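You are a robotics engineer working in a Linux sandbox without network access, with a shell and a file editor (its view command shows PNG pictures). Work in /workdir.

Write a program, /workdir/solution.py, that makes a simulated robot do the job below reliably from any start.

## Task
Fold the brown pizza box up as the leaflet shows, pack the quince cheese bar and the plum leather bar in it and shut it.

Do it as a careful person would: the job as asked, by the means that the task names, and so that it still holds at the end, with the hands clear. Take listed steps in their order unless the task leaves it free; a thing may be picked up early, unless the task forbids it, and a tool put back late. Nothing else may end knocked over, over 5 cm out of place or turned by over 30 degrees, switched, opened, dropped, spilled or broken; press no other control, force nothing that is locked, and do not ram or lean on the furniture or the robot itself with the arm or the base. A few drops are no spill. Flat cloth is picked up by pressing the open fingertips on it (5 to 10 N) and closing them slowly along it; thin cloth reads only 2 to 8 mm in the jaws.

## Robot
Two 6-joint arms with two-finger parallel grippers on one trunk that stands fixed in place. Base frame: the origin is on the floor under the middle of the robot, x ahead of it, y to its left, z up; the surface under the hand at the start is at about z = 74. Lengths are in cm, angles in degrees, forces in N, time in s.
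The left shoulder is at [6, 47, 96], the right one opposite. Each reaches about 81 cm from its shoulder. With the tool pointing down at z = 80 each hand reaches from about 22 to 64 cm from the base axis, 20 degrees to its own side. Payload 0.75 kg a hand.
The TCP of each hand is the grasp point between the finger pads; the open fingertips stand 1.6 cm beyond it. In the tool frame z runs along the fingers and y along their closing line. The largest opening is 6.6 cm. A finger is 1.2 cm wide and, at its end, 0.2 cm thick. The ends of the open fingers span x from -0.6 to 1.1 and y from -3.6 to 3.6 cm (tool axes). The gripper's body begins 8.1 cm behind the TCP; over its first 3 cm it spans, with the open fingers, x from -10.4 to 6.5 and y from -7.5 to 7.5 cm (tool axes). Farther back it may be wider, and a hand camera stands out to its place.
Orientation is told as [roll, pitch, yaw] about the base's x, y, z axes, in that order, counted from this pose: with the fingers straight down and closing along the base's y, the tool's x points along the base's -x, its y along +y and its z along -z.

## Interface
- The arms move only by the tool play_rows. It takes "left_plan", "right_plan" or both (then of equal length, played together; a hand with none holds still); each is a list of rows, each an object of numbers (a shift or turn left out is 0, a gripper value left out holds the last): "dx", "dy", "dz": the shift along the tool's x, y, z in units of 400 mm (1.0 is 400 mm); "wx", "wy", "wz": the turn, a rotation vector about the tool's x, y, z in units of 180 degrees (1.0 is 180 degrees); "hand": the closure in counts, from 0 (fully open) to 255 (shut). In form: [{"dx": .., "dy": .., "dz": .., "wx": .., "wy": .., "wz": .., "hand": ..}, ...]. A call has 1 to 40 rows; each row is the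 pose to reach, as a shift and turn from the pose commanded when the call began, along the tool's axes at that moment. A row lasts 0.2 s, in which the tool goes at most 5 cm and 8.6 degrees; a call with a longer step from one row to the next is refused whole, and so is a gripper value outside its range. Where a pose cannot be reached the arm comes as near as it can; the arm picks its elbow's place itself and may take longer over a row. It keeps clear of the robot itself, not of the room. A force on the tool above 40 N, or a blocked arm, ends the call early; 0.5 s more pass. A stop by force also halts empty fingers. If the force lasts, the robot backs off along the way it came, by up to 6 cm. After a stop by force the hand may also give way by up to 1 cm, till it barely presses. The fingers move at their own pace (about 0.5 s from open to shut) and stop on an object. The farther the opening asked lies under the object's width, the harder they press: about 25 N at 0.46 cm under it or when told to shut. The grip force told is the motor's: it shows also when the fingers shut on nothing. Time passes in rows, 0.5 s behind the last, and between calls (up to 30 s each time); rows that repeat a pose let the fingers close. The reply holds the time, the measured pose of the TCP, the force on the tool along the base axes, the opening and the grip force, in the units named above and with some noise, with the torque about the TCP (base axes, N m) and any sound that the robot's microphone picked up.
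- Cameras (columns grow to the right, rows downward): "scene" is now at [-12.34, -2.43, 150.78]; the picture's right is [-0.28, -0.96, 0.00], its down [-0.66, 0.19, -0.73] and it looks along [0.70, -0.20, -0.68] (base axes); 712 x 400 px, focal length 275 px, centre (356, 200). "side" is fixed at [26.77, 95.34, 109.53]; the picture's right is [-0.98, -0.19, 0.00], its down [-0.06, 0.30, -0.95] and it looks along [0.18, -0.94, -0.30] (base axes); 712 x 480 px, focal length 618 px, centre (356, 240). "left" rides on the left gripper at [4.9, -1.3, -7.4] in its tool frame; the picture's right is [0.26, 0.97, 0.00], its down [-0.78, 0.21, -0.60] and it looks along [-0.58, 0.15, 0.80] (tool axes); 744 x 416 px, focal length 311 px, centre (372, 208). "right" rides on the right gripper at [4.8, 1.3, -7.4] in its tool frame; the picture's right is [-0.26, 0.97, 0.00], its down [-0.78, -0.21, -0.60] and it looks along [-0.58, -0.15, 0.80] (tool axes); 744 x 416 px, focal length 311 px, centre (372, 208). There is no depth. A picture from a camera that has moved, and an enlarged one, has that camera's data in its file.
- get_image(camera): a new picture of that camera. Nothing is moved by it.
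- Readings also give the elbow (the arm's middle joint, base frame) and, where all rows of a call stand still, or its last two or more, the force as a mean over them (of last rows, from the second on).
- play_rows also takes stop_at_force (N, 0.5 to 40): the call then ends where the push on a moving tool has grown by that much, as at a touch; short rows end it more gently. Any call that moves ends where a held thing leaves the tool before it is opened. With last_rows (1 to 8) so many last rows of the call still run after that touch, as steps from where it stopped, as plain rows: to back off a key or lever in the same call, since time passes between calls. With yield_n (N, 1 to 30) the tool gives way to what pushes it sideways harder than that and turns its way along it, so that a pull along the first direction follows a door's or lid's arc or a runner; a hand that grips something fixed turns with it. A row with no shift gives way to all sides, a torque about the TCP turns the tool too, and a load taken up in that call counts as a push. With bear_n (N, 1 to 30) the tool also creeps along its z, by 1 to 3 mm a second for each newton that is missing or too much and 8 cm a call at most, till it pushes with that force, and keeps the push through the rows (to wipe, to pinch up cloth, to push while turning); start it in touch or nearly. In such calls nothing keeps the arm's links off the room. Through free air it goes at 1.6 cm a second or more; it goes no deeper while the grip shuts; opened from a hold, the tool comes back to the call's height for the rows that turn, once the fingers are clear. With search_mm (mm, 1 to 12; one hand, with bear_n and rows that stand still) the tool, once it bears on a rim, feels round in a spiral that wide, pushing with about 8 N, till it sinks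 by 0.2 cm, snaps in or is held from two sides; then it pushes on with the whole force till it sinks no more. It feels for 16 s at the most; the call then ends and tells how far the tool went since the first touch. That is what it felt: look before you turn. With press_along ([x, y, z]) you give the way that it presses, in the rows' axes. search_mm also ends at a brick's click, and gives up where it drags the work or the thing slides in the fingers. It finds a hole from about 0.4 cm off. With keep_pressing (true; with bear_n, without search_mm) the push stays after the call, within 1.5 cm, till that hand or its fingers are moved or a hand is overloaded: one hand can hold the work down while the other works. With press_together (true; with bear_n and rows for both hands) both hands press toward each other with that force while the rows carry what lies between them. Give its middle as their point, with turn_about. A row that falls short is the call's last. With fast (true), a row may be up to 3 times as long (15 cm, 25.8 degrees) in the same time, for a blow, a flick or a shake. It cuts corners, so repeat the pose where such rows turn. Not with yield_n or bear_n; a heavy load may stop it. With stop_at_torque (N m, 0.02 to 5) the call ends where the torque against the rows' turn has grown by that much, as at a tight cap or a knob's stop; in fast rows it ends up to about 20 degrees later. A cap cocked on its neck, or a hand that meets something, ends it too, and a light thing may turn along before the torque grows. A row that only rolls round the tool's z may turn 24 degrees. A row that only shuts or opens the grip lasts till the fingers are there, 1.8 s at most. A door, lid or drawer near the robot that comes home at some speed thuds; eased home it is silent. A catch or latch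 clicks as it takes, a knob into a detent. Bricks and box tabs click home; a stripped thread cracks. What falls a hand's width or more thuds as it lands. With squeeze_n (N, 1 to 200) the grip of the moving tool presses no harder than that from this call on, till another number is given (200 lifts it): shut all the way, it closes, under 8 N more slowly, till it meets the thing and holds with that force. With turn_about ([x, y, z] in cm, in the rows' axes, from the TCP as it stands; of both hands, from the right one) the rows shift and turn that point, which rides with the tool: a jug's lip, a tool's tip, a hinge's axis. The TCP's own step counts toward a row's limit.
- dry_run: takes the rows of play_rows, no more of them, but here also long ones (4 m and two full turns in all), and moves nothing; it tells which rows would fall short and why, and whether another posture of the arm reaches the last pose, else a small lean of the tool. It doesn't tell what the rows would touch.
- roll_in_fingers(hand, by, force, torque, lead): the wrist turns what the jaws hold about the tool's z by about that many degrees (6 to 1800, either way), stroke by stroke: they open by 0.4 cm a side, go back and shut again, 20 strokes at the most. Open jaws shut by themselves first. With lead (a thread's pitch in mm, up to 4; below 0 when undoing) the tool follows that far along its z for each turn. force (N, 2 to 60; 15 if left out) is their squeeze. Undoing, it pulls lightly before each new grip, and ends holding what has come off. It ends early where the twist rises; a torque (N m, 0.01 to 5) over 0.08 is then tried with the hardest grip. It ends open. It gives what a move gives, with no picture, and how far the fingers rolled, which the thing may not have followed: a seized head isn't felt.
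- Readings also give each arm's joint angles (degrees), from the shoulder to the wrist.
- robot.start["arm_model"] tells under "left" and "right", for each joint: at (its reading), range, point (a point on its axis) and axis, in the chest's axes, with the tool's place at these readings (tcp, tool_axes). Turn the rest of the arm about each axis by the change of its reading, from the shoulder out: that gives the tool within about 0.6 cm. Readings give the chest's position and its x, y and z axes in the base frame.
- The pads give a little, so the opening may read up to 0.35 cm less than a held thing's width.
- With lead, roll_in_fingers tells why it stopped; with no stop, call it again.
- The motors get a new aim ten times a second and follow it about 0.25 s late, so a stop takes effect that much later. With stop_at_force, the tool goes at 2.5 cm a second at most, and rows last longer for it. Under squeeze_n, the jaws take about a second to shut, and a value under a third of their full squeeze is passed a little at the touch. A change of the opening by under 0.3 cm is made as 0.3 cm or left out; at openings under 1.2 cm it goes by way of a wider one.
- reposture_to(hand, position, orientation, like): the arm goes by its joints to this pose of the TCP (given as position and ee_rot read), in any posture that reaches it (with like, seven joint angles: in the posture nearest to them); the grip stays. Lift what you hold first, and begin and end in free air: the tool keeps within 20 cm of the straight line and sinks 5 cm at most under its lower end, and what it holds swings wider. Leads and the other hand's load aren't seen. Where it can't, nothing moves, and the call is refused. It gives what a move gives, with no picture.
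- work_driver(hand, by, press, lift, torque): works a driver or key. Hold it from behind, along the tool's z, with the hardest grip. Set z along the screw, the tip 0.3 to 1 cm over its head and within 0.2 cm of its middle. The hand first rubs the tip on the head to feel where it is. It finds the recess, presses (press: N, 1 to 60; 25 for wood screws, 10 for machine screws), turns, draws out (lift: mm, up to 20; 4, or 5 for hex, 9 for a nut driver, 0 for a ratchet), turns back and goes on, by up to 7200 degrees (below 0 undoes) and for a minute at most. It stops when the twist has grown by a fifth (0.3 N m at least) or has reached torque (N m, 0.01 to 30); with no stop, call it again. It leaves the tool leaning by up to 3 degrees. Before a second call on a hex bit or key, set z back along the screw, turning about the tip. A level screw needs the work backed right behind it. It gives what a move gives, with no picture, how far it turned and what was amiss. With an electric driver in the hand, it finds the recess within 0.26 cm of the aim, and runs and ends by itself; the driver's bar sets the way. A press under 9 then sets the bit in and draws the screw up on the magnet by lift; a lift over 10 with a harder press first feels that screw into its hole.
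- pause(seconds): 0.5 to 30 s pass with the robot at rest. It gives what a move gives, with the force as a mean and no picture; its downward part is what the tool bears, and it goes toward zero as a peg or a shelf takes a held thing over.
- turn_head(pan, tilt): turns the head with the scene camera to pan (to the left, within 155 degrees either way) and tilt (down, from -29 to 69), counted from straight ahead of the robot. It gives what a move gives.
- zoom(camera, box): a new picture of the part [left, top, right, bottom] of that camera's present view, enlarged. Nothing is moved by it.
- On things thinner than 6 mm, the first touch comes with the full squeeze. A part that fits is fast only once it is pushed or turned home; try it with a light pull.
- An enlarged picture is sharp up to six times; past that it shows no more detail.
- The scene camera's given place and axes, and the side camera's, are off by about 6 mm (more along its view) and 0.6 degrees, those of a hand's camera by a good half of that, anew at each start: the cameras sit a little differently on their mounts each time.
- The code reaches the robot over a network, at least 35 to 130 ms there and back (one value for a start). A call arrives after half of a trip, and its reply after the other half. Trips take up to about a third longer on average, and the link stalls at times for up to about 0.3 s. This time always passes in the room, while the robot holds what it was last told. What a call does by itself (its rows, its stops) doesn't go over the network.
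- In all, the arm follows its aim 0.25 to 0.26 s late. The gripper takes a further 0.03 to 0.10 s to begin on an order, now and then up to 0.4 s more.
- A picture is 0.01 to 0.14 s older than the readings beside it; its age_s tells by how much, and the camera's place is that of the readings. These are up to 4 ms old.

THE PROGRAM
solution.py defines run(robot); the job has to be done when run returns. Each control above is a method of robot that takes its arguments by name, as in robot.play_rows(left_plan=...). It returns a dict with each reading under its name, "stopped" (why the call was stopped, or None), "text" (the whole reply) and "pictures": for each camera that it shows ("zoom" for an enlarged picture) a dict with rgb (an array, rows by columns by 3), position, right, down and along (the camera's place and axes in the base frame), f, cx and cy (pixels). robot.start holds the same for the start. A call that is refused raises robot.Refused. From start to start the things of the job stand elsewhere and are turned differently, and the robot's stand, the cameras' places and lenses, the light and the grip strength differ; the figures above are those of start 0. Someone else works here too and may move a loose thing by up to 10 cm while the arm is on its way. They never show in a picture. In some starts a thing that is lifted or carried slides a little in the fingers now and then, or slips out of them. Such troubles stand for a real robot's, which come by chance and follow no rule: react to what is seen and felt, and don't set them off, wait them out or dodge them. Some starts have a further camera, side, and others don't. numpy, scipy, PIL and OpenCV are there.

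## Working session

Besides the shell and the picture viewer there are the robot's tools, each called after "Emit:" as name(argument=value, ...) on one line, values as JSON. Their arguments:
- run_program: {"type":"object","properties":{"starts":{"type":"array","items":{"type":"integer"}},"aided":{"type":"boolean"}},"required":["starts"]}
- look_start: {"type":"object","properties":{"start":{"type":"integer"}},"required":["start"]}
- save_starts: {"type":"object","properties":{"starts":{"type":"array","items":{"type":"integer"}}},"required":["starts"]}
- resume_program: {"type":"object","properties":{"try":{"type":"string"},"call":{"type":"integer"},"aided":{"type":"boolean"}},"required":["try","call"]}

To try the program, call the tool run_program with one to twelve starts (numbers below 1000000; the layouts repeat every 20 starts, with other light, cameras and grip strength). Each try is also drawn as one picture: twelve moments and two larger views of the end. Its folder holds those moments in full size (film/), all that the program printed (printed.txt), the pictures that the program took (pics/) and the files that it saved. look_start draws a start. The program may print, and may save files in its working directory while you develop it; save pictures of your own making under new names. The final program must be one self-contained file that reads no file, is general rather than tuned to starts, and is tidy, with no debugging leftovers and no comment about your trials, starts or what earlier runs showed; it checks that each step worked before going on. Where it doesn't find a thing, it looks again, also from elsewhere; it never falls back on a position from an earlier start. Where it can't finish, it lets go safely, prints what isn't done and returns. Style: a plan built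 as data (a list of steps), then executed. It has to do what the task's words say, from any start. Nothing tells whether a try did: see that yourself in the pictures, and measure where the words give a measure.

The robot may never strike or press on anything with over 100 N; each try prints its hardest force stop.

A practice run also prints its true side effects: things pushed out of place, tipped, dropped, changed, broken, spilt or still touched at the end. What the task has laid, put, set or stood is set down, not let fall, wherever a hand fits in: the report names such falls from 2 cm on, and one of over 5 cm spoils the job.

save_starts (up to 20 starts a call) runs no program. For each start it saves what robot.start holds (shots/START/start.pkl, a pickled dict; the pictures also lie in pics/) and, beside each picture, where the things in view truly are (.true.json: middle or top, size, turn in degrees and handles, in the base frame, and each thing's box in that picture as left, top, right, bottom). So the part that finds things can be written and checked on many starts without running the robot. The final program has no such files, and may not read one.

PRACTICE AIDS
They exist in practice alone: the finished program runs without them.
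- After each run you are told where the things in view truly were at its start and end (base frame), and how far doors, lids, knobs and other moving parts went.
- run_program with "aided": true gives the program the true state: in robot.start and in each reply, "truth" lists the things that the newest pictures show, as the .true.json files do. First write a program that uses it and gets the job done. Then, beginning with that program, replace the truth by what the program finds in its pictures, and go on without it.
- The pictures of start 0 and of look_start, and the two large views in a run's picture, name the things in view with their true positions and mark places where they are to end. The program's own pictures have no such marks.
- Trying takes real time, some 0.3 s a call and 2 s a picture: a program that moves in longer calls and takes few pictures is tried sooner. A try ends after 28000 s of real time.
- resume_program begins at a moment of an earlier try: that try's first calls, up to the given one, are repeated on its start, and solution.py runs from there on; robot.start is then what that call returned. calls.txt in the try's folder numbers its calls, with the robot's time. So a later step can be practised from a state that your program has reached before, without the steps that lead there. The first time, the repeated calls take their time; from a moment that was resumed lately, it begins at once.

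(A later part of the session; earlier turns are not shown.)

View /workdir/tmp/m_scene_0.png

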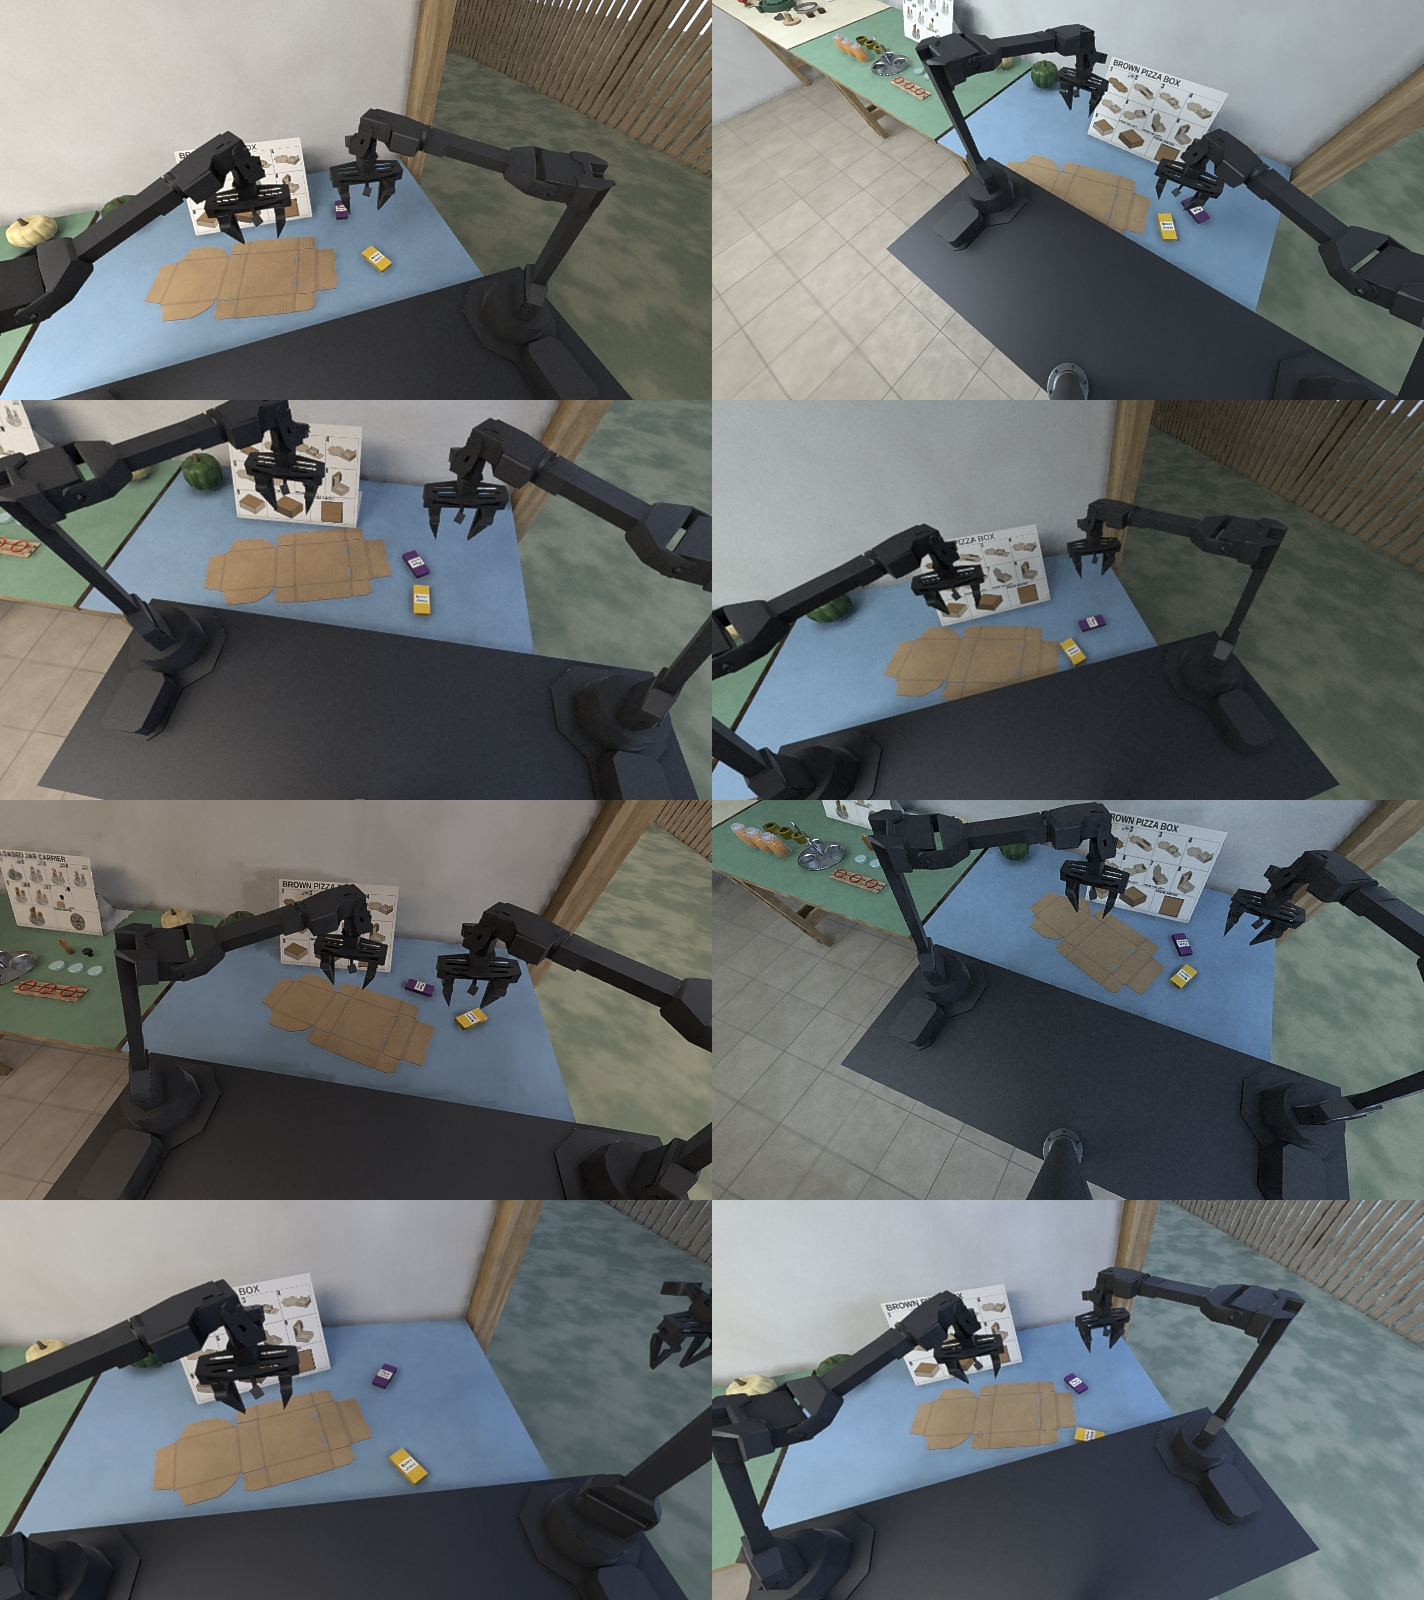

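View /workdir/tmp/m_scene_1.png

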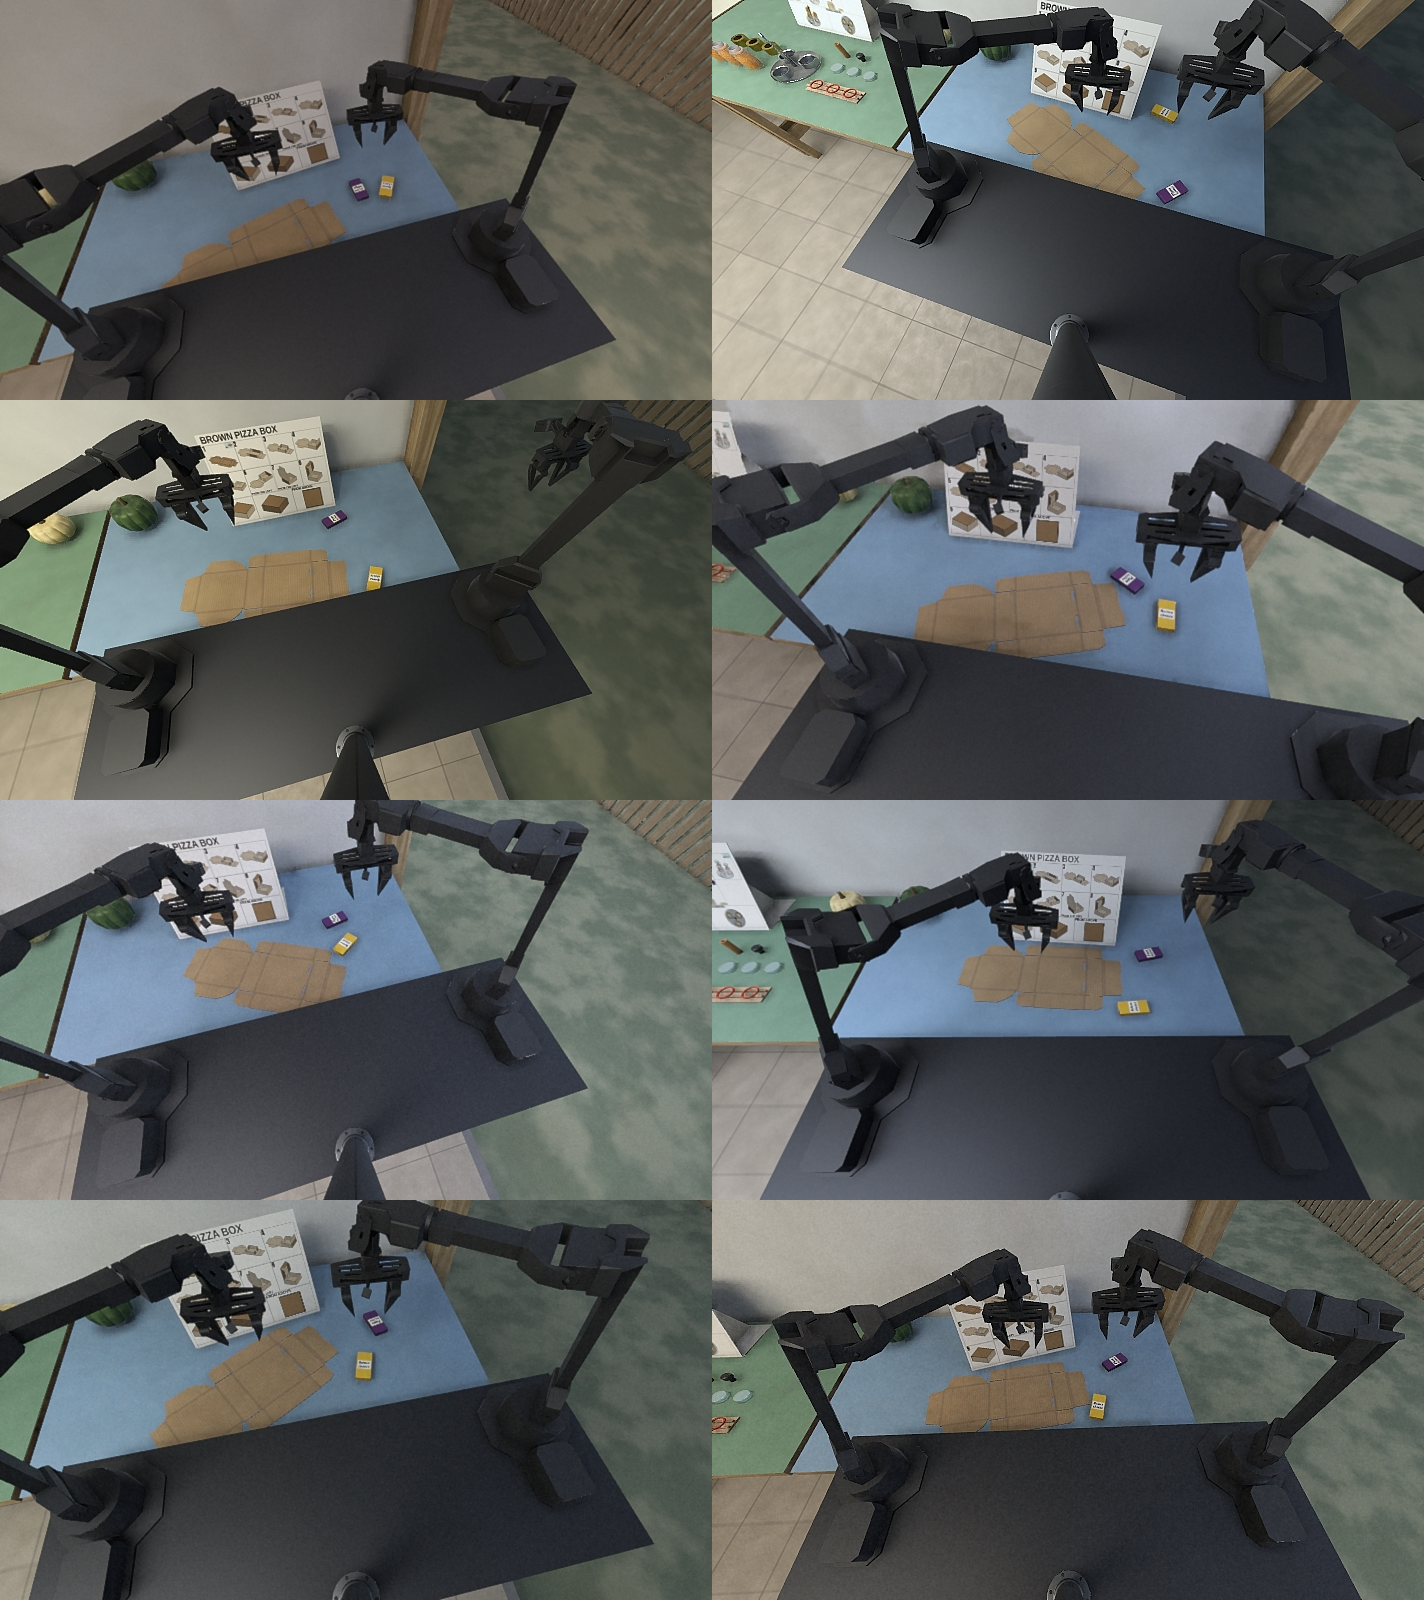

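View /workdir/tmp/m_scene_2.png

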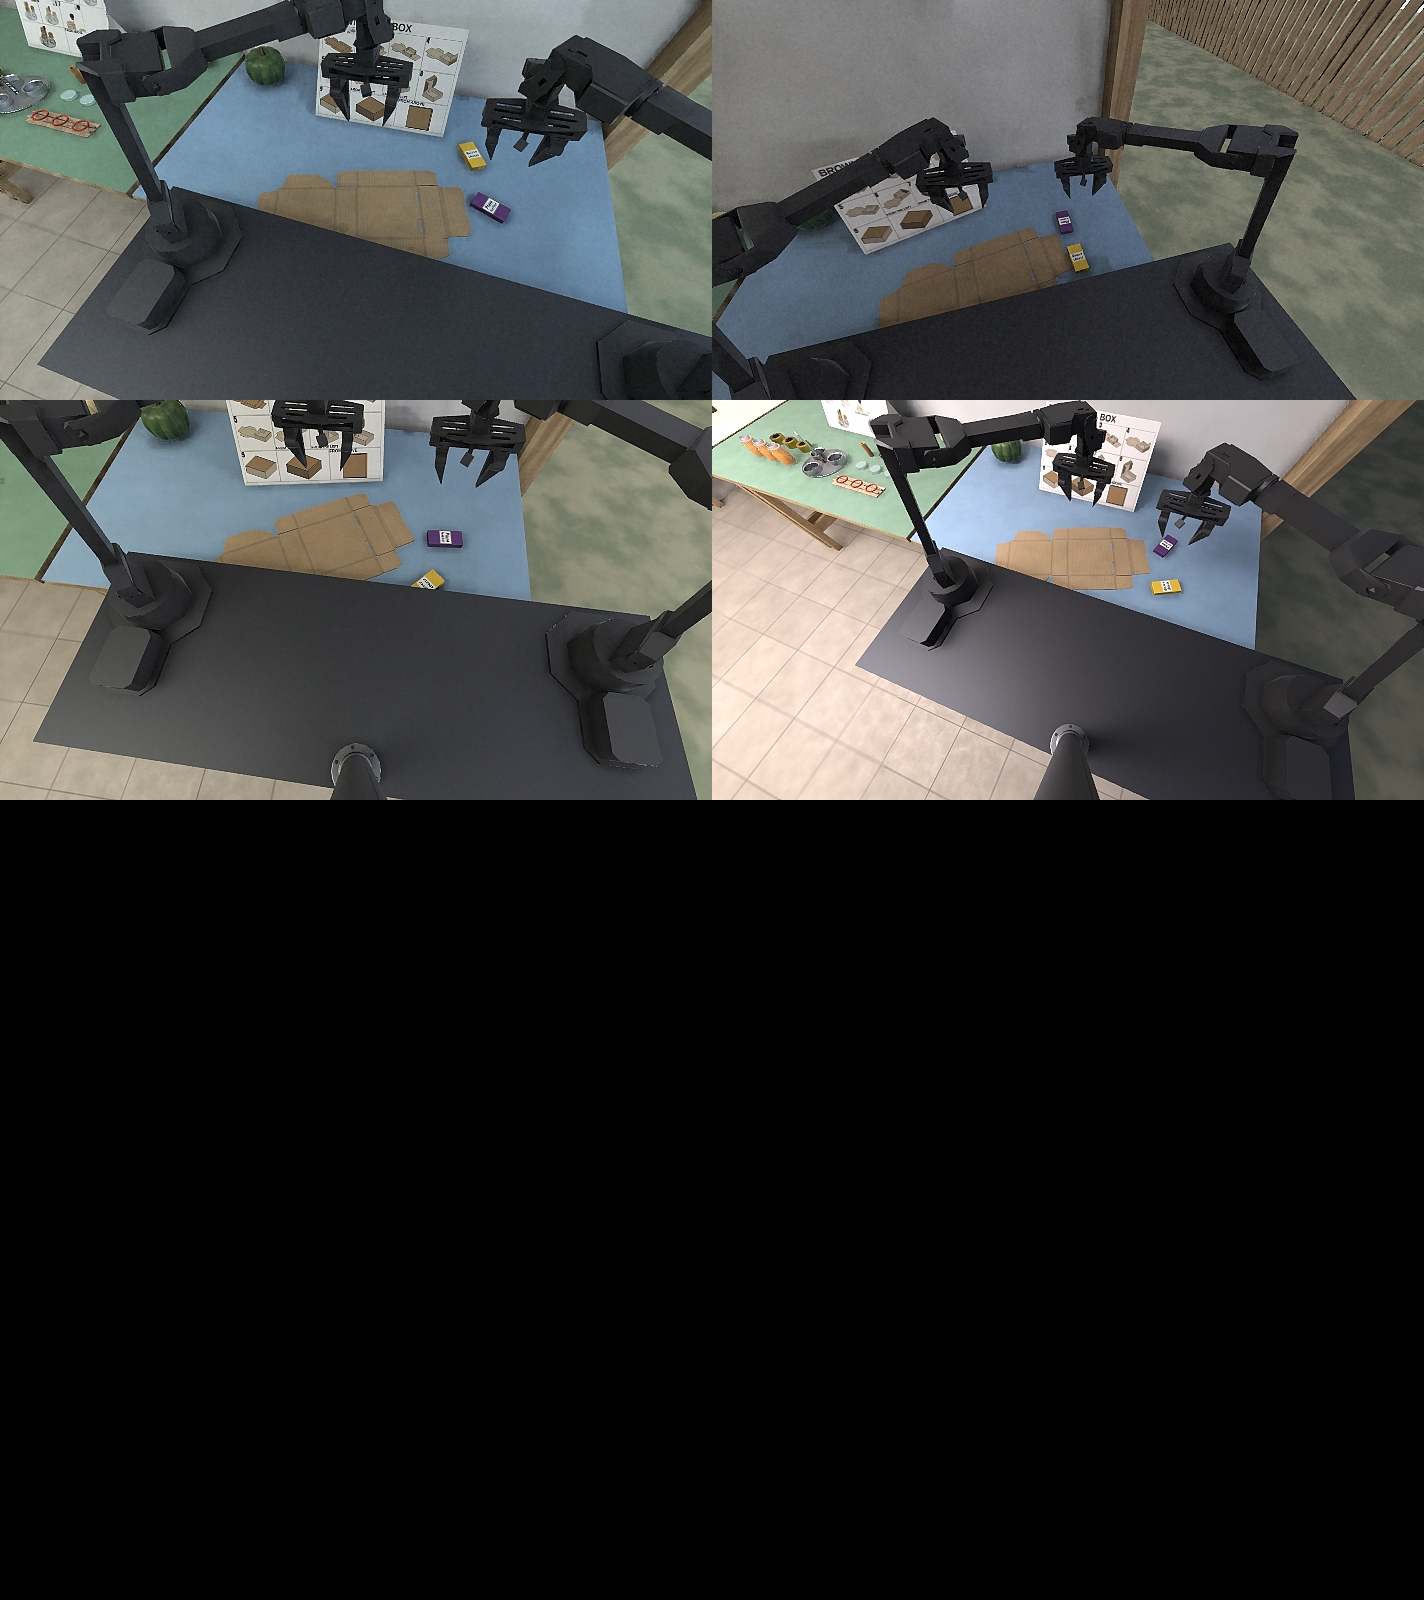

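```bash
cd /workdir; python3 -c "
import json,pickle,glob
for i in range(20):
    T={}
    for f in glob.glob(f'shots/{i}/pics/*.true.json'):
        for t in json.load(open(f))['things']: T[t['name']]=t
    d=pickle.load(open(f'shots/{i}/start.pkl','rb'))
    b=T['brown pizza box']
    print(i,b['centre'],b['size'],b['yaw'],b['foot_top_z'],'fw',T['brown pizza box front wall']['centre'], [ (n,t['centre'],t['size'],t['yaw']) for n,t in T.items() if 'pizza' not in n], list(d['pictures']), d['chest position'])
"; python3 -c "import numpy,scipy,cv2,PIL; print(numpy.__version__,scipy.__version__,cv2.__version__,PIL.__version__)"; python3 -c "import matplotlib"; python3 -c "import mujoco"
```

```text
0 [42.2, 10.4, 74.1] [16.3, 17.3, 0.3] -10.0 [74.0, 74.3] fw [40.1, -1.0, 74.1] [('quince cheese bar', [37.3, -24.0, 74.8], [4.6, 9.5, 1.7], -64.0), ('plum leather bar', [63.2, -18.3, 74.8], [4.6, 9.5, 1.7], -99.0)] ['scene', 'right', 'left', 'side'] [0.01, -0.01, 96.01]
1 [28.3, 23.7, 74.1] [16.3, 17.3, 0.3] 15.0 [74.0, 74.3] fw [31.3, 12.5, 74.1] [('quince cheese bar', [32.9, -3.7, 74.8], [4.6, 9.5, 1.7], -55.0), ('plum leather bar', [44.8, -9.4, 74.8], [4.6, 9.5, 1.7], 150.0)] ['scene', 'right', 'left', 'side'] [0.01, -0.01, 95.99]
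2 [43.5, 22.1, 74.1] [16.3, 17.3, 0.3] 16.0 [74.0, 74.3] fw [46.6, 10.9, 74.1] [('quince cheese bar', [33.9, -9.5, 74.8], [4.6, 9.5, 1.7], -86.0), ('plum leather bar', [47.1, -7.2, 74.8], [4.6, 9.5, 1.7], 124.0)] ['scene', 'right', 'left', 'side'] [-0.01, 0.01, 95.99]
3 [32.0, 10.5, 74.1] [16.3, 17.3, 0.3] -17.0 [74.0, 74.3] fw [28.6, -0.6, 74.1] [('quince cheese bar', [27.5, -15.1, 74.8], [4.6, 9.5, 1.7], -73.0), ('plum leather bar', [37.1, -25.4, 74.8], [4.6, 9.5, 1.7], -176.0)] ['scene', 'right', 'left', 'side'] [-0.01, -0.0, 96.0]
4 [43.6, 7.5, 74.1] [16.3, 17.3, 0.3] -14.0 [74.0, 74.3] fw [40.8, -3.8, 74.1] [('quince cheese bar', [50.6, -26.1, 74.8], [4.6, 9.5, 1.7], 36.0), ('plum leather bar', [61.8, -9.4, 74.8], [4.6, 9.5, 1.7], 165.0)] ['scene', 'right', 'left', 'side'] [-0.02, -0.02, 96.0]
5 [44.6, 8.8, 74.1] [16.3, 17.3, 0.3] -21.0 [74.0, 74.3] fw [40.4, -2.0, 74.1] [('quince cheese bar', [42.1, -19.7, 74.8], [4.6, 9.5, 1.7], 64.0), ('plum leather bar', [56.0, -16.8, 74.8], [4.6, 9.5, 1.7], 120.0)] ['scene', 'right', 'left', 'side'] [-0.0, -0.0, 95.99]
6 [42.8, 10.5, 74.1] [16.3, 17.3, 0.3] 11.0 [74.0, 74.3] fw [45.1, -0.8, 74.1] [('quince cheese bar', [29.0, -19.1, 74.8], [4.6, 9.5, 1.7], -59.0), ('plum leather bar', [62.1, -18.6, 74.8], [4.6, 9.5, 1.7], -124.0)] ['scene', 'right', 'left', 'side'] [0.01, 0.01, 95.99]
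7 [40.4, -0.6, 74.1] [16.3, 17.3, 0.3] -13.0 [74.0, 74.3] fw [37.9, -11.9, 74.1] [('quince cheese bar', [22.9, -22.2, 74.8], [4.6, 9.5, 1.7], 150.0), ('plum leather bar', [46.5, -25.1, 74.8], [4.6, 9.5, 1.7], -68.0)] ['scene', 'right', 'left', 'side'] [0.01, -0.02, 96.0]
8 [26.9, 13.7, 74.1] [16.3, 17.3, 0.3] 16.0 [74.0, 74.3] fw [30.0, 2.6, 74.1] [('quince cheese bar', [39.1, -27.9, 74.8], [4.6, 9.5, 1.7], 62.0), ('plum leather bar', [40.9, -17.2, 74.8], [4.6, 9.5, 1.7], -83.0)] ['scene', 'right', 'left', 'side'] [-0.0, -0.0, 95.99]
9 [30.3, 10.4, 74.1] [16.3, 17.3, 0.3] -27.0 [74.0, 74.3] fw [25.1, 0.0, 74.1] [('quince cheese bar', [61.7, -12.6, 74.8], [4.6, 9.5, 1.7], -15.0), ('plum leather bar', [28.6, -20.2, 74.8], [4.6, 9.5, 1.7], 46.0)] ['scene', 'right', 'left', 'side'] [0.01, 0.01, 96.0]
10 [31.9, 11.3, 74.1] [16.3, 17.3, 0.3] -7.0 [74.0, 74.3] fw [30.4, -0.2, 74.1] [('quince cheese bar', [26.0, -18.7, 74.8], [4.6, 9.5, 1.7], 66.0), ('plum leather bar', [56.8, -10.6, 74.8], [4.6, 9.5, 1.7], 22.0)] ['scene', 'right', 'left', 'side'] [-0.0, -0.0, 96.0]
11 [37.1, 17.1, 74.1] [16.3, 17.3, 0.3] 18.0 [74.0, 74.3] fw [40.6, 6.1, 74.1] [('quince cheese bar', [40.9, -15.6, 74.8], [4.6, 9.5, 1.7], -92.0), ('plum leather bar', [51.7, -4.3, 74.8], [4.6, 9.5, 1.7], 145.0)] ['scene', 'right', 'left', 'side'] [0.0, 0.0, 96.01]
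12 [36.0, 9.9, 74.1] [16.3, 17.3, 0.3] -25.0 [74.0, 74.3] fw [31.0, -0.5, 74.1] [('quince cheese bar', [43.2, -14.2, 74.8], [4.6, 9.5, 1.7], 40.0), ('plum leather bar', [56.2, -13.2, 74.8], [4.6, 9.5, 1.7], 14.0)] ['scene', 'right', 'left', 'side'] [-0.0, 0.02, 96.01]
13 [46.0, 1.3, 74.1] [16.3, 17.3, 0.3] -4.0 [74.0, 74.3] fw [45.3, -10.3, 74.1] [('quince cheese bar', [31.7, -21.9, 74.8], [4.6, 9.5, 1.7], 4.0), ('plum leather bar', [54.9, -30.7, 74.8], [4.6, 9.5, 1.7], 13.0)] ['scene', 'right', 'left', 'side'] [-0.01, 0.0, 96.03]
14 [39.4, 14.0, 74.1] [16.3, 17.3, 0.3] 30.0 [74.0, 74.3] fw [45.3, 4.0, 74.1] [('quince cheese bar', [35.9, -14.3, 74.8], [4.6, 9.5, 1.7], -106.0), ('plum leather bar', [52.2, -21.8, 74.8], [4.6, 9.5, 1.7], 103.0)] ['scene', 'right', 'left', 'side'] [-0.01, 0.0, 96.0]
15 [36.3, 11.7, 74.1] [16.3, 17.3, 0.3] 7.0 [74.0, 74.3] fw [37.8, 0.3, 74.1] [('quince cheese bar', [29.8, -12.3, 74.8], [4.6, 9.5, 1.7], -104.0), ('plum leather bar', [49.9, -21.0, 74.8], [4.6, 9.5, 1.7], 31.0)] ['scene', 'right', 'left', 'side'] [-0.02, 0.0, 95.99]
16 [32.2, 7.8, 74.1] [16.3, 17.3, 0.3] 18.0 [74.0, 74.3] fw [35.7, -3.2, 74.1] [('quince cheese bar', [57.9, -11.2, 74.8], [4.6, 9.5, 1.7], -58.0), ('plum leather bar', [41.0, -17.9, 74.8], [4.6, 9.5, 1.7], -20.0)] ['scene', 'right', 'left', 'side'] [0.0, 0.01, 96.0]
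17 [30.2, 8.2, 74.1] [16.3, 17.3, 0.3] 9.0 [74.0, 74.3] fw [32.0, -3.2, 74.1] [('quince cheese bar', [28.9, -15.8, 74.8], [4.6, 9.5, 1.7], -88.0), ('plum leather bar', [44.4, -15.1, 74.8], [4.6, 9.5, 1.7], 90.0)] ['scene', 'right', 'left', 'side'] [-0.01, -0.01, 95.99]
18 [33.3, 12.9, 74.1] [16.3, 17.3, 0.3] 30.0 [74.0, 74.3] fw [39.0, 2.8, 74.1] [('quince cheese bar', [22.6, -12.4, 74.8], [4.6, 9.5, 1.7], 47.0), ('plum leather bar', [38.1, -17.1, 74.8], [4.6, 9.5, 1.7], -174.0)] ['scene', 'right', 'left', 'side'] [0.0, 0.0, 95.98]
19 [37.9, 13.7, 74.1] [16.3, 17.3, 0.3] 21.0 [74.0, 74.3] fw [42.1, 2.9, 74.1] [('quince cheese bar', [34.3, -14.8, 74.8], [4.6, 9.5, 1.7], 27.0), ('plum leather bar', [51.9, -11.3, 74.8], [4.6, 9.5, 1.7], 68.0)] ['scene', 'right', 'left', 'side'] [-0.01, -0.01, 96.0]
2.3.5 1.16.1 4.12.0 12.3.0Traceback (most recent call last):
  File "<string>", line 1, in <module>
    import matplotlib
ModuleNotFoundError: No module named 'matplotlib'
```

```bash
cd /workdir; python3 -c "import mujoco; print(mujoco.__version__)"; python3 -m pip list 2>/dev/null | head -40; python3 - <<'E'
import pkgutil
print([m.name for m in pkgutil.iter_modules() if 'site-packages' in str(m.module_finder)])
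E
cat > solution.py <<'E'
import numpy as np, json
from PIL import Image
from scipy.spatial.transform import Rotation as Rot
R0=np.diag([-1.,1,-1])
def Rof(e): return Rot.from_euler('xyz',e,degrees=True).as_matrix()@R0
def run(robot):
    s=robot.start
    print(s.get('truth'))
    # move both hands apart
    rows=lambda dy,dx:[dict(dy=dy*(i+1)/8/40,dx=dx*(i+1)/8/40) for i in range(8)]
    r=robot.play_rows(left_plan=rows(30,-5),right_plan=rows(-15,0))
    print(r['text']); print(r.keys()); print(r['pictures'].keys())
    r=robot.turn_head(pan=8,tilt=43)
    print(r['text'])
    r=robot.get_image(camera='scene')
    print(r['text'])
    p=r['pictures']['scene']
    def pr(P):
        d=np.array(P)-p['position']
        return p['cx']+p['f']*(d@p['right'])/(d@p['along']),p['cy']+p['f']*(d@p['down'])/(d@p['along'])
    u,v=pr([72,12,88])
    print(u,v)
    for b in ([u-90,v-60,u+90,v+60],[u-75,v-55,u+5,v+5],[u-5,v-55,u+75,v+5],[u-75,v-5,u+5,v+55],[u-5,v-5,u+75,v+55]):
        r=robot.zoom(camera='scene',box=[int(x) for x in b]); print(r['text'])
    u,v=pr([42,15,74])
    r=robot.zoom(camera='scene',box=[int(u-110),int(v-60),int(u+110),int(v+60)]); print(r['text'])
    r=robot.zoom(camera='side',box=[0,90,280,350])
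E
```

```text
3.10.0
['OpenGL', 'PIL', 'absl', 'etils', 'fsspec', 'glfw', 'importlib_resources', 'mujoco', 'numpy', 'scipy', 'typing_extensions', 'zipp']
```

Emit:
run_program(starts=[0], aided=true)

```text
start 0: the program ran to its end; ended at 4 s after 10 calls; force stops 0; side effects: none; picture: runs/002_start0/film.png
truly, at the start (base frame, cm): brown pizza box middle [42.2, 10.4, 74.1], turned -10.0 degrees; quince cheese bar middle [37.3, -24.0, 74.8], turned -64.0 degrees; brown pizza box inside top [42.2, 10.5, 74.3], turned -10.0 degrees; plum leather bar middle [63.2, -18.3, 74.8], turned -99.0 degrees; brown pizza box left front ear middle [29.3, 1.3, 74.1], turned to -0.0 degrees (shut 90.0, open 0.0); brown pizza box left side middle [31.3, 12.3, 74.1], turned to -0.0 degrees (shut 90.0, open 0.0); brown pizza box inner wall middle [39.0, -7.4, 74.1], turned to -0.0 degrees (shut 90.0, open 0.0); brown pizza box front wall middle [40.1, -1.0, 74.1], turned to -0.0 degrees (shut 90.0, open 0.0); brown pizza box wall top middle [39.5, -4.2, 74.1], turned to -0.0 degrees (shut 90.0, open 0.0); brown pizza box left back ear middle [33.3, 23.4, 74.1], turned to 0.0 degrees (shut 90.0, open 0.0); brown pizza box back wall middle [44.2, 21.8, 74.1], turned to -0.0 degrees (shut 90.0, open 0.0); brown pizza box right front ear middle [51.0, -2.7, 74.1], turned to -0.0 degrees (shut 90.0, open 0.0); brown pizza box right side middle [53.1, 8.4, 74.1], turned to -0.0 degrees (shut 90.0, open 0.0); brown pizza box left lid wing middle [36.5, 34.8, 74.1], turned to 0.0 degrees (shut 90.0, open 0.0); brown pizza box right back ear middle [55.0, 19.5, 74.1], turned to 0.0 degrees (shut 90.0, open 0.0)
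truly, at the end (base frame, cm): brown pizza box middle [42.2, 10.4, 74.1], turned -10.0 degrees; quince cheese bar middle [37.3, -24.0, 74.8], turned -64.0 degrees; brown pizza box inside top [42.2, 10.5, 74.3], turned -10.0 degrees; plum leather bar middle [63.2, -18.3, 74.8], turned -99.0 degrees; brown pizza box left lid wing middle [36.5, 34.8, 74.1], turned to 0.0 degrees (shut 90.0, open 0.0); brown pizza box left back ear middle [33.3, 23.4, 74.1], turned to 0.0 degrees (shut 90.0, open 0.0); brown pizza box lid middle [46.2, 32.6, 74.1], turned to 0.0 degrees (shut 90.0, open 0.0); brown pizza box lid flap middle [48.1, 43.0, 74.1], turned to 0.0 degrees (shut 90.0, open 0.0); brown pizza box back wall middle [44.2, 21.8, 74.1], turned to -0.0 degrees (shut 90.0, open 0.0); brown pizza box right lid wing middle [56.1, 31.2, 74.1], turned to 0.0 degrees (shut 90.0, open 0.0); brown pizza box left side middle [31.3, 12.3, 74.1], turned to -0.0 degrees (shut 90.0, open 0.0); brown pizza box inner wall middle [39.0, -7.4, 74.1], turned to -0.0 degrees (shut 90.0, open 0.0); brown pizza box right back ear middle [55.0, 19.5, 74.1], turned to 0.0 degrees (shut 90.0, open 0.0); brown pizza box wall top middle [39.5, -4.2, 74.1], turned to -0.0 degrees (shut 90.0, open 0.0)
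truly, parts that move: brown pizza box left front ear turns from 90 (shut) to 0 (open) degrees: -0 at the start, -0 to -0 on the way, -0 at the end; brown pizza box left side turns from 90 (shut) to 0 (open) degrees: -0 at the start, -0 to -0 on the way, -0 at the end; brown pizza box inner wall turns from 90 (shut) to 0 (open) degrees: -0 at the start, -0 to -0 on the way, -0 at the end; brown pizza box front wall turns from 90 (shut) to 0 (open) degrees: -0 at the start, -0 to -0 on the way, -0 at the end; brown pizza box wall top turns from 90 (shut) to 0 (open) degrees: -0 at the start, -0 to -0 on the way, -0 at the end; brown pizza box left back ear turns from 90 (shut) to 0 (open) degrees: 0 at the start, 0 to 0 on the way, 0 at the end; brown pizza box back wall turns from 90 (shut) to 0 (open) degrees: -0 at the start, -0 to -0 on the way, -0 at the end; brown pizza box right front ear turns from 90 (shut) to 0 (open) degrees: -0 at the start, -0 to -0 on the way, -0 at the end
55.0, 21.8, 74.1]], 'moves': 'turns', 'axis': [0.98, -0.18, 0.0], 'pivot': [54.6, 16.6, 74.1], 'now': 0.0, 'shut_open': [90.0, 0.0]}]
time_s: 2.2
left_position: [33.47, 35.38, 107.58]
left_ee_rot: [0.3, 0.8, -0.1]
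left_ft_force: [9.1, -3.8, 4.7]
left_wrist_torque: [0.21, 0.29, 0.01]
left_opening: 6.6
left_finger_force: 0.0
left_joint angles: [22.9, -11.0, 0.0, 99.1, 0.1, 92.8, 22.8]
left_elbow: [6.09, 46.89, 126.61]
right_position: [30.99, -32.05, 107.51]
right_ee_rot: [-0.3, 0.8, 0.1]
right_ft_force: [8.6, 6.0, 5.4]
right_wrist_torque: [-0.19, 0.32, -0.03]
right_opening: 6.6
right_finger_force: 0.0
right_joint angles: [30.8, -12.3, 0.0, 100.5, 0.2, 92.7, 30.6]
right_elbow: [5.51, -47.3, 126.61]
left joints allow a turn about the tool's z of: [190.0, -150.0]
right joints allow a turn about the tool's z of: [140.0, -200.0]
chest position: [0.01, -0.01, 96.01]
chest axes: [[1.0, 0.0, 0.0], [0.0, 1.0, 0.0], [0.0, 0.0, 1.0]]
head pan, tilt: [-16.2, 43.0]
dict_keys(['stopped', 'text', 'time_s', 'left_position', 'left_ee_rot', 'left_ft_force', 'left_wrist_torque', 'left_opening', 'left_finger_force', 'left_joint angles', 'left_elbow', 'right_position', 'right_ee_rot', 'right_ft_force', 'right_wrist_torque', 'right_opening', 'right_finger_force', 'right_joint angles', 'right_elbow', "left joints allow a turn about the tool's z of", "right joints allow a turn about the tool's z of", 'chest position', 'chest axes', 'head pan, tilt', 'truth', 'pictures'])
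dict_keys([])
time_s: 3.6
left_position: [33.38, 35.4, 107.6]
left_ee_rot: [0.2, 0.8, -0.3]
left_ft_force: [9.9, -4.2, 4.4]
left_wrist_torque: [0.17, 0.15, 0.04]
left_opening: 6.6
left_finger_force: 0.2
left_joint angles: [22.9, -11.1, 0.0, 99.2, 0.1, 92.8, 22.6]
left_elbow: [6.09, 47.0, 126.58]
right_position: [30.98, -32.09, 107.48]
right_ee_rot: [-0.3, 0.9, 0.2]
right_ft_force: [8.3, 5.0, 5.6]
right_wrist_torque: [-0.16, 0.28, -0.01]
right_opening: 6.6
right_finger_force: 0.1
right_joint angles: [30.7, -12.3, 0.0, 100.6, 0.2, 92.6, 30.5]
right_elbow: [5.51, -47.3, 126.61]
chest position: [0.01, -0.01, 96.01]
chest axes: [[1.0, 0.0, 0.0], [0.0, 1.0, 0.0], [0.0, 0.0, 1.0]]
head pan, tilt: [8.0, 43.0]
taken
358.8371952103328 168.57159046774302
3.33 times; it has an f, cx and cy of its own
6.67 times; it has an f, cx and cy of its own
6.67 times; it has an f, cx and cy of its own
6.67 times; it has an f, cx and cy of its own
6.67 times; it has an f, cx and cy of its own
3.24 times; it has an f, cx and cy of its own
```

```bash
cd /workdir; ls -R runs; cat runs/002_start0/calls.txt; head -c 5000 runs/002_start0/printed.txt
```

```text
runs:
002_start0

runs/002_start0:
calls.txt
film
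film.png
pics
printed.txt
solution.py

runs/002_start0/film:
00_0s.png
01_0s.png
02_0s.png
03_4s.png
04_4s.png
05_4s.png
06_4s.png
07_4s.png
08_4s.png
09_4s.png
10_4s.png
11_4s.png

runs/002_start0/pics:
000_left.json
000_left.png
000_right.json
000_right.png
000_scene.json
000_scene.png
000_side.json
000_side.png
003_scene.json
003_scene.png
004_zoom.json
004_zoom.png
005_zoom.json
005_zoom.png
006_zoom.json
006_zoom.png
007_zoom.json
007_zoom.png
008_zoom.json
008_zoom.png
009_zoom.json
009_zoom.png
010_zoom.json
010_zoom.png
1 2.2 s play_rows
2 3.6 s turn_head
3 3.6 s get_image
4 3.7 s zoom
5 3.8 s zoom
6 3.9 s zoom
7 4.0 s zoom
8 4.1 s zoom
9 4.2 s zoom
10 4.2 s zoom
[{'name': 'brown pizza box', 'centre': [42.2, 10.4, 74.1], 'size': [16.3, 17.3, 0.3], 'yaw': -10.0, 'tilt': 0, 'foot_top_z': [74.0, 74.3]}, {'name': 'quince cheese bar', 'centre': [37.3, -24.0, 74.8], 'size': [4.6, 9.5, 1.7], 'yaw': -64.0, 'tilt': 0, 'foot_top_z': [74.0, 75.7]}, {'name': 'brown pizza box inside', 'top': [42.2, 10.5, 74.3], 'size': [13.6, 13.6], 'yaw': -10.0}, {'name': 'plum leather bar', 'centre': [63.2, -18.3, 74.8], 'size': [4.6, 9.5, 1.7], 'yaw': -99.0, 'tilt': 0, 'foot_top_z': [74.0, 75.7]}, {'name': 'brown pizza box left front ear', 'centre': [29.3, 1.3, 74.1], 'handles': [[30.0, -1.2, 74.1]], 'moves': 'turns', 'axis': [-0.98, 0.18, 0.0], 'pivot': [29.7, 4.2, 74.1], 'now': -0.0, 'shut_open': [90.0, 0.0]}, {'name': 'brown pizza box left side', 'centre': [31.3, 12.3, 74.1], 'moves': 'turns', 'axis': [0.18, 0.98, 0.0], 'pivot': [34.1, 11.8, 74.1], 'now': -0.0, 'shut_open': [90.0, 0.0]}, {'name': 'brown pizza box inner wall', 'centre': [39.0, -7.4, 74.1], 'handles': [[38.6, -9.4, 74.1]], 'moves': 'turns', 'axis': [-0.98, 0.18, 0.0], 'pivot': [39.5, -4.5, 74.1], 'now': -0.0, 'shut_open':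 [90.0, 0.0]}, {'name': 'brown pizza box front wall', 'centre': [40.1, -1.0, 74.1], 'moves': 'turns', 'axis': [-0.98, 0.18, 0.0], 'pivot': [40.6, 1.8, 74.1], 'now': -0.0, 'shut_open': [90.0, 0.0]}, {'name': 'brown pizza box wall top', 'centre': [39.5, -4.2, 74.1], 'moves': 'turns', 'axis': [-0.98, 0.18, 0.0], 'pivot': [39.6, -3.9, 74.1], 'now': -0.0, 'shut_open': [90.0, 0.0]}, {'name': 'brown pizza box left back ear', 'centre': [33.3, 23.4, 74.1], 'handles': [[34.8, 25.4, 74.1]], 'moves': 'turns', 'axis': [0.98, -0.18, 0.0], 'pivot': [32.7, 20.5, 74.1], 'now': 0.0, 'shut_open': [90.0, 0.0]}, {'name': 'brown pizza box back wall', 'centre': [44.2, 21.8, 74.1], 'moves': 'turns', 'axis': [0.98, -0.18, 0.0], 'pivot': [43.7, 18.9, 74.1], 'now': -0.0, 'shut_open': [90.0, 0.0]}, {'name': 'brown pizza box right front ear', 'centre': [51.0, -2.7, 74.1], 'handles': [[50.2, -4.8, 74.1]], 'moves': 'turns', 'axis': [-0.98, 0.18, 0.0], 'pivot': [51.6, 0.2, 74.1], 'now': -0.0, 'shut_open': [90.0, 0.0]}, {'name': 'brown pizza box right side', 'centre': [53.1, 8.4, 74.1], 'moves': 'turns', 'axis': [-0.18, -0.98, 0.0], 'pivot': [50.2, 8.9, 74.1], 'now': -0.0, 'shut_open': [90.0, 0.0]}, {'name': 'brown pizza box left lid wing', 'centre': [36.5, 34.8, 74.1], 'handles': [[34.8, 36.5, 74.1]], 'moves': 'turns', 'axis': [0.18, 0.98, 0.0], 'pivot': [38.6, 34.0, 74.1], 'now': 0.0, 'shut_open': [90.0, 0.0]}, {'name': 'brown pizza box right back ear', 'centre': [55.0, 19.5, 74.1], 'handles': [[55.0, 21.8, 74.1]], 'moves': 'turns', 'axis': [0.98, -0.18, 0.0], 'pivot': [54.6, 16.6, 74.1], 'now': 0.0, 'shut_open': [90.0, 0.0]}]
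time_s: 2.2
left_position: [33.47, 35.38, 107.58]
left_ee_rot: [0.3, 0.8, -0.1]
left_ft_force: [9.1, -3.8, 4.7]
left_wrist_torque: [0.21, 0.29, 0.01]
left_opening: 6.6
left_finger_force: 0.0
left_joint angles: [22.9, -11.0, 0.0, 99.1, 0.1, 92.8, 22.8]
left_elbow: [6.09, 46.89, 126.61]
right_position: [30.99, -32.05, 107.51]
right_ee_rot: [-0.3, 0.8, 0.1]
right_ft_force: [8.6, 6.0, 5.4]
right_wrist_torque: [-0.19, 0.32, -0.03]
right_opening: 6.6
right_finger_force: 0.0
right_joint angles: [30.8, -12.3, 0.0, 100.5, 0.2, 92.7, 30.6]
right_elbow: [5.51, -47.3, 126.61]
left joints allow a turn about the tool's z of: [190.0, -150.0]
right joints allow a turn about the tool's z of: [140.0, -200.0]
chest position: [0.01, -0.01, 96.01]
chest axes: [[1.0, 0.0, 0.0], [0.0, 1.0, 0.0], [0.0, 0.0, 1.0]]
head pan, tilt: [-16.2, 43.0]
dict_keys(['stopped', 'text', 'time_s', 'left_position', 'left_ee_rot', 'left_ft_force', 'left_wrist_torque', 'left_opening', 'left_finger_force', 'left_joint angles', 'left_elbow', 'right_position', 'right_ee_rot', 'right_ft_force', 'right_wrist_torque', 'right_opening', 'right_finger_force', 'right_joint angles', 'right_elbow', "left joints allow a turn about the tool's z of", "right joints allow a turn about the tool's z of", 'chest position', 'chest axes', 'head pan, tilt', 'truth', 'pictures'])
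dict_keys([])
time_s: 3.6
left_position: [33.38, 35.4, 107.6]
left_ee_rot: [0.2, 0.8, -0.3]
left_ft_force: [9.9, -4.2, 4.4]
left_wrist_torque: [0.17, 0.15, 0.04]
left_opening: 6.6
left_finger_force: 0.2
left_joint angles: [22.9, -11.1, 0.0, 99.2, 0.1, 92.8, 22.6]
left_elbow: [6.09, 47.0, 126.58]
right_position: [30.98, -32.09, 107.48]
right_ee_rot: [-0.3, 0.9, 0.2]
right_ft_force: [8.3, 5.0, 5.6]
right_wrist_torque: [-0.16, 0.28, -0.01]
right_opening: 6.6
right_finger_force: 0.1
right_joint angles: [30.7, -12.3, 0.0, 100.6, 0.2, 92.6, 30.5]
right_elbow: [5.51, -47.3, 126.61]
chest position: [0.01, -0.01, 96.01]
chest axes: [[1.0, 0.0, 0.0], [0.0, 1.0, 0.0], [0.0, 0.0, 1.0]]
head pan, tilt: [8.0, 43.0]
taken
358.8371952103328 168.57159046774302
3.33 times; it has an f, cx and cy of its own
6.67 times; it has an f, cx and cy of its own
6.67 times; it has an f, cx and cy of its own
6.67 times; it has an f, cx
```

View /workdir/runs/002_start0/pics/004_zoom.png

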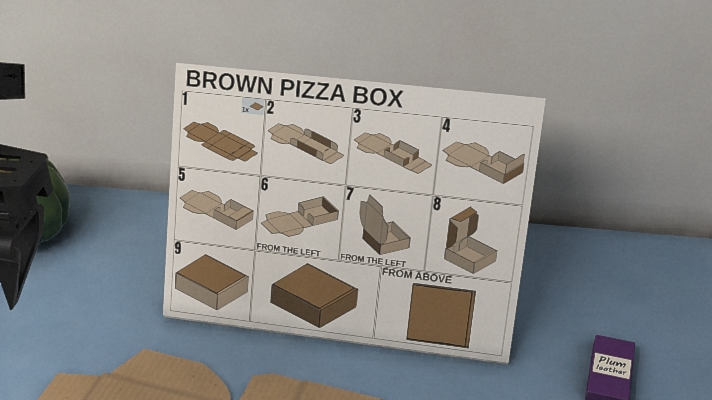

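```bash
cd /workdir; python3 -c "
from PIL import Image
ims=[Image.open(f'runs/002_start0/pics/00{i}_zoom.png') for i in (5,6,7,8)]
w,h=ims[0].size; print(w,h)
im=Image.new('RGB',(2*w,2*h))
for k,i in enumerate(ims): im.paste(i,((k%2)*w,(k//2)*h))
im=im.resize((int(3*w),int(3*h)),Image.LANCZOS)
im.save('tmp/a.png')"
```

```text
712 400
```

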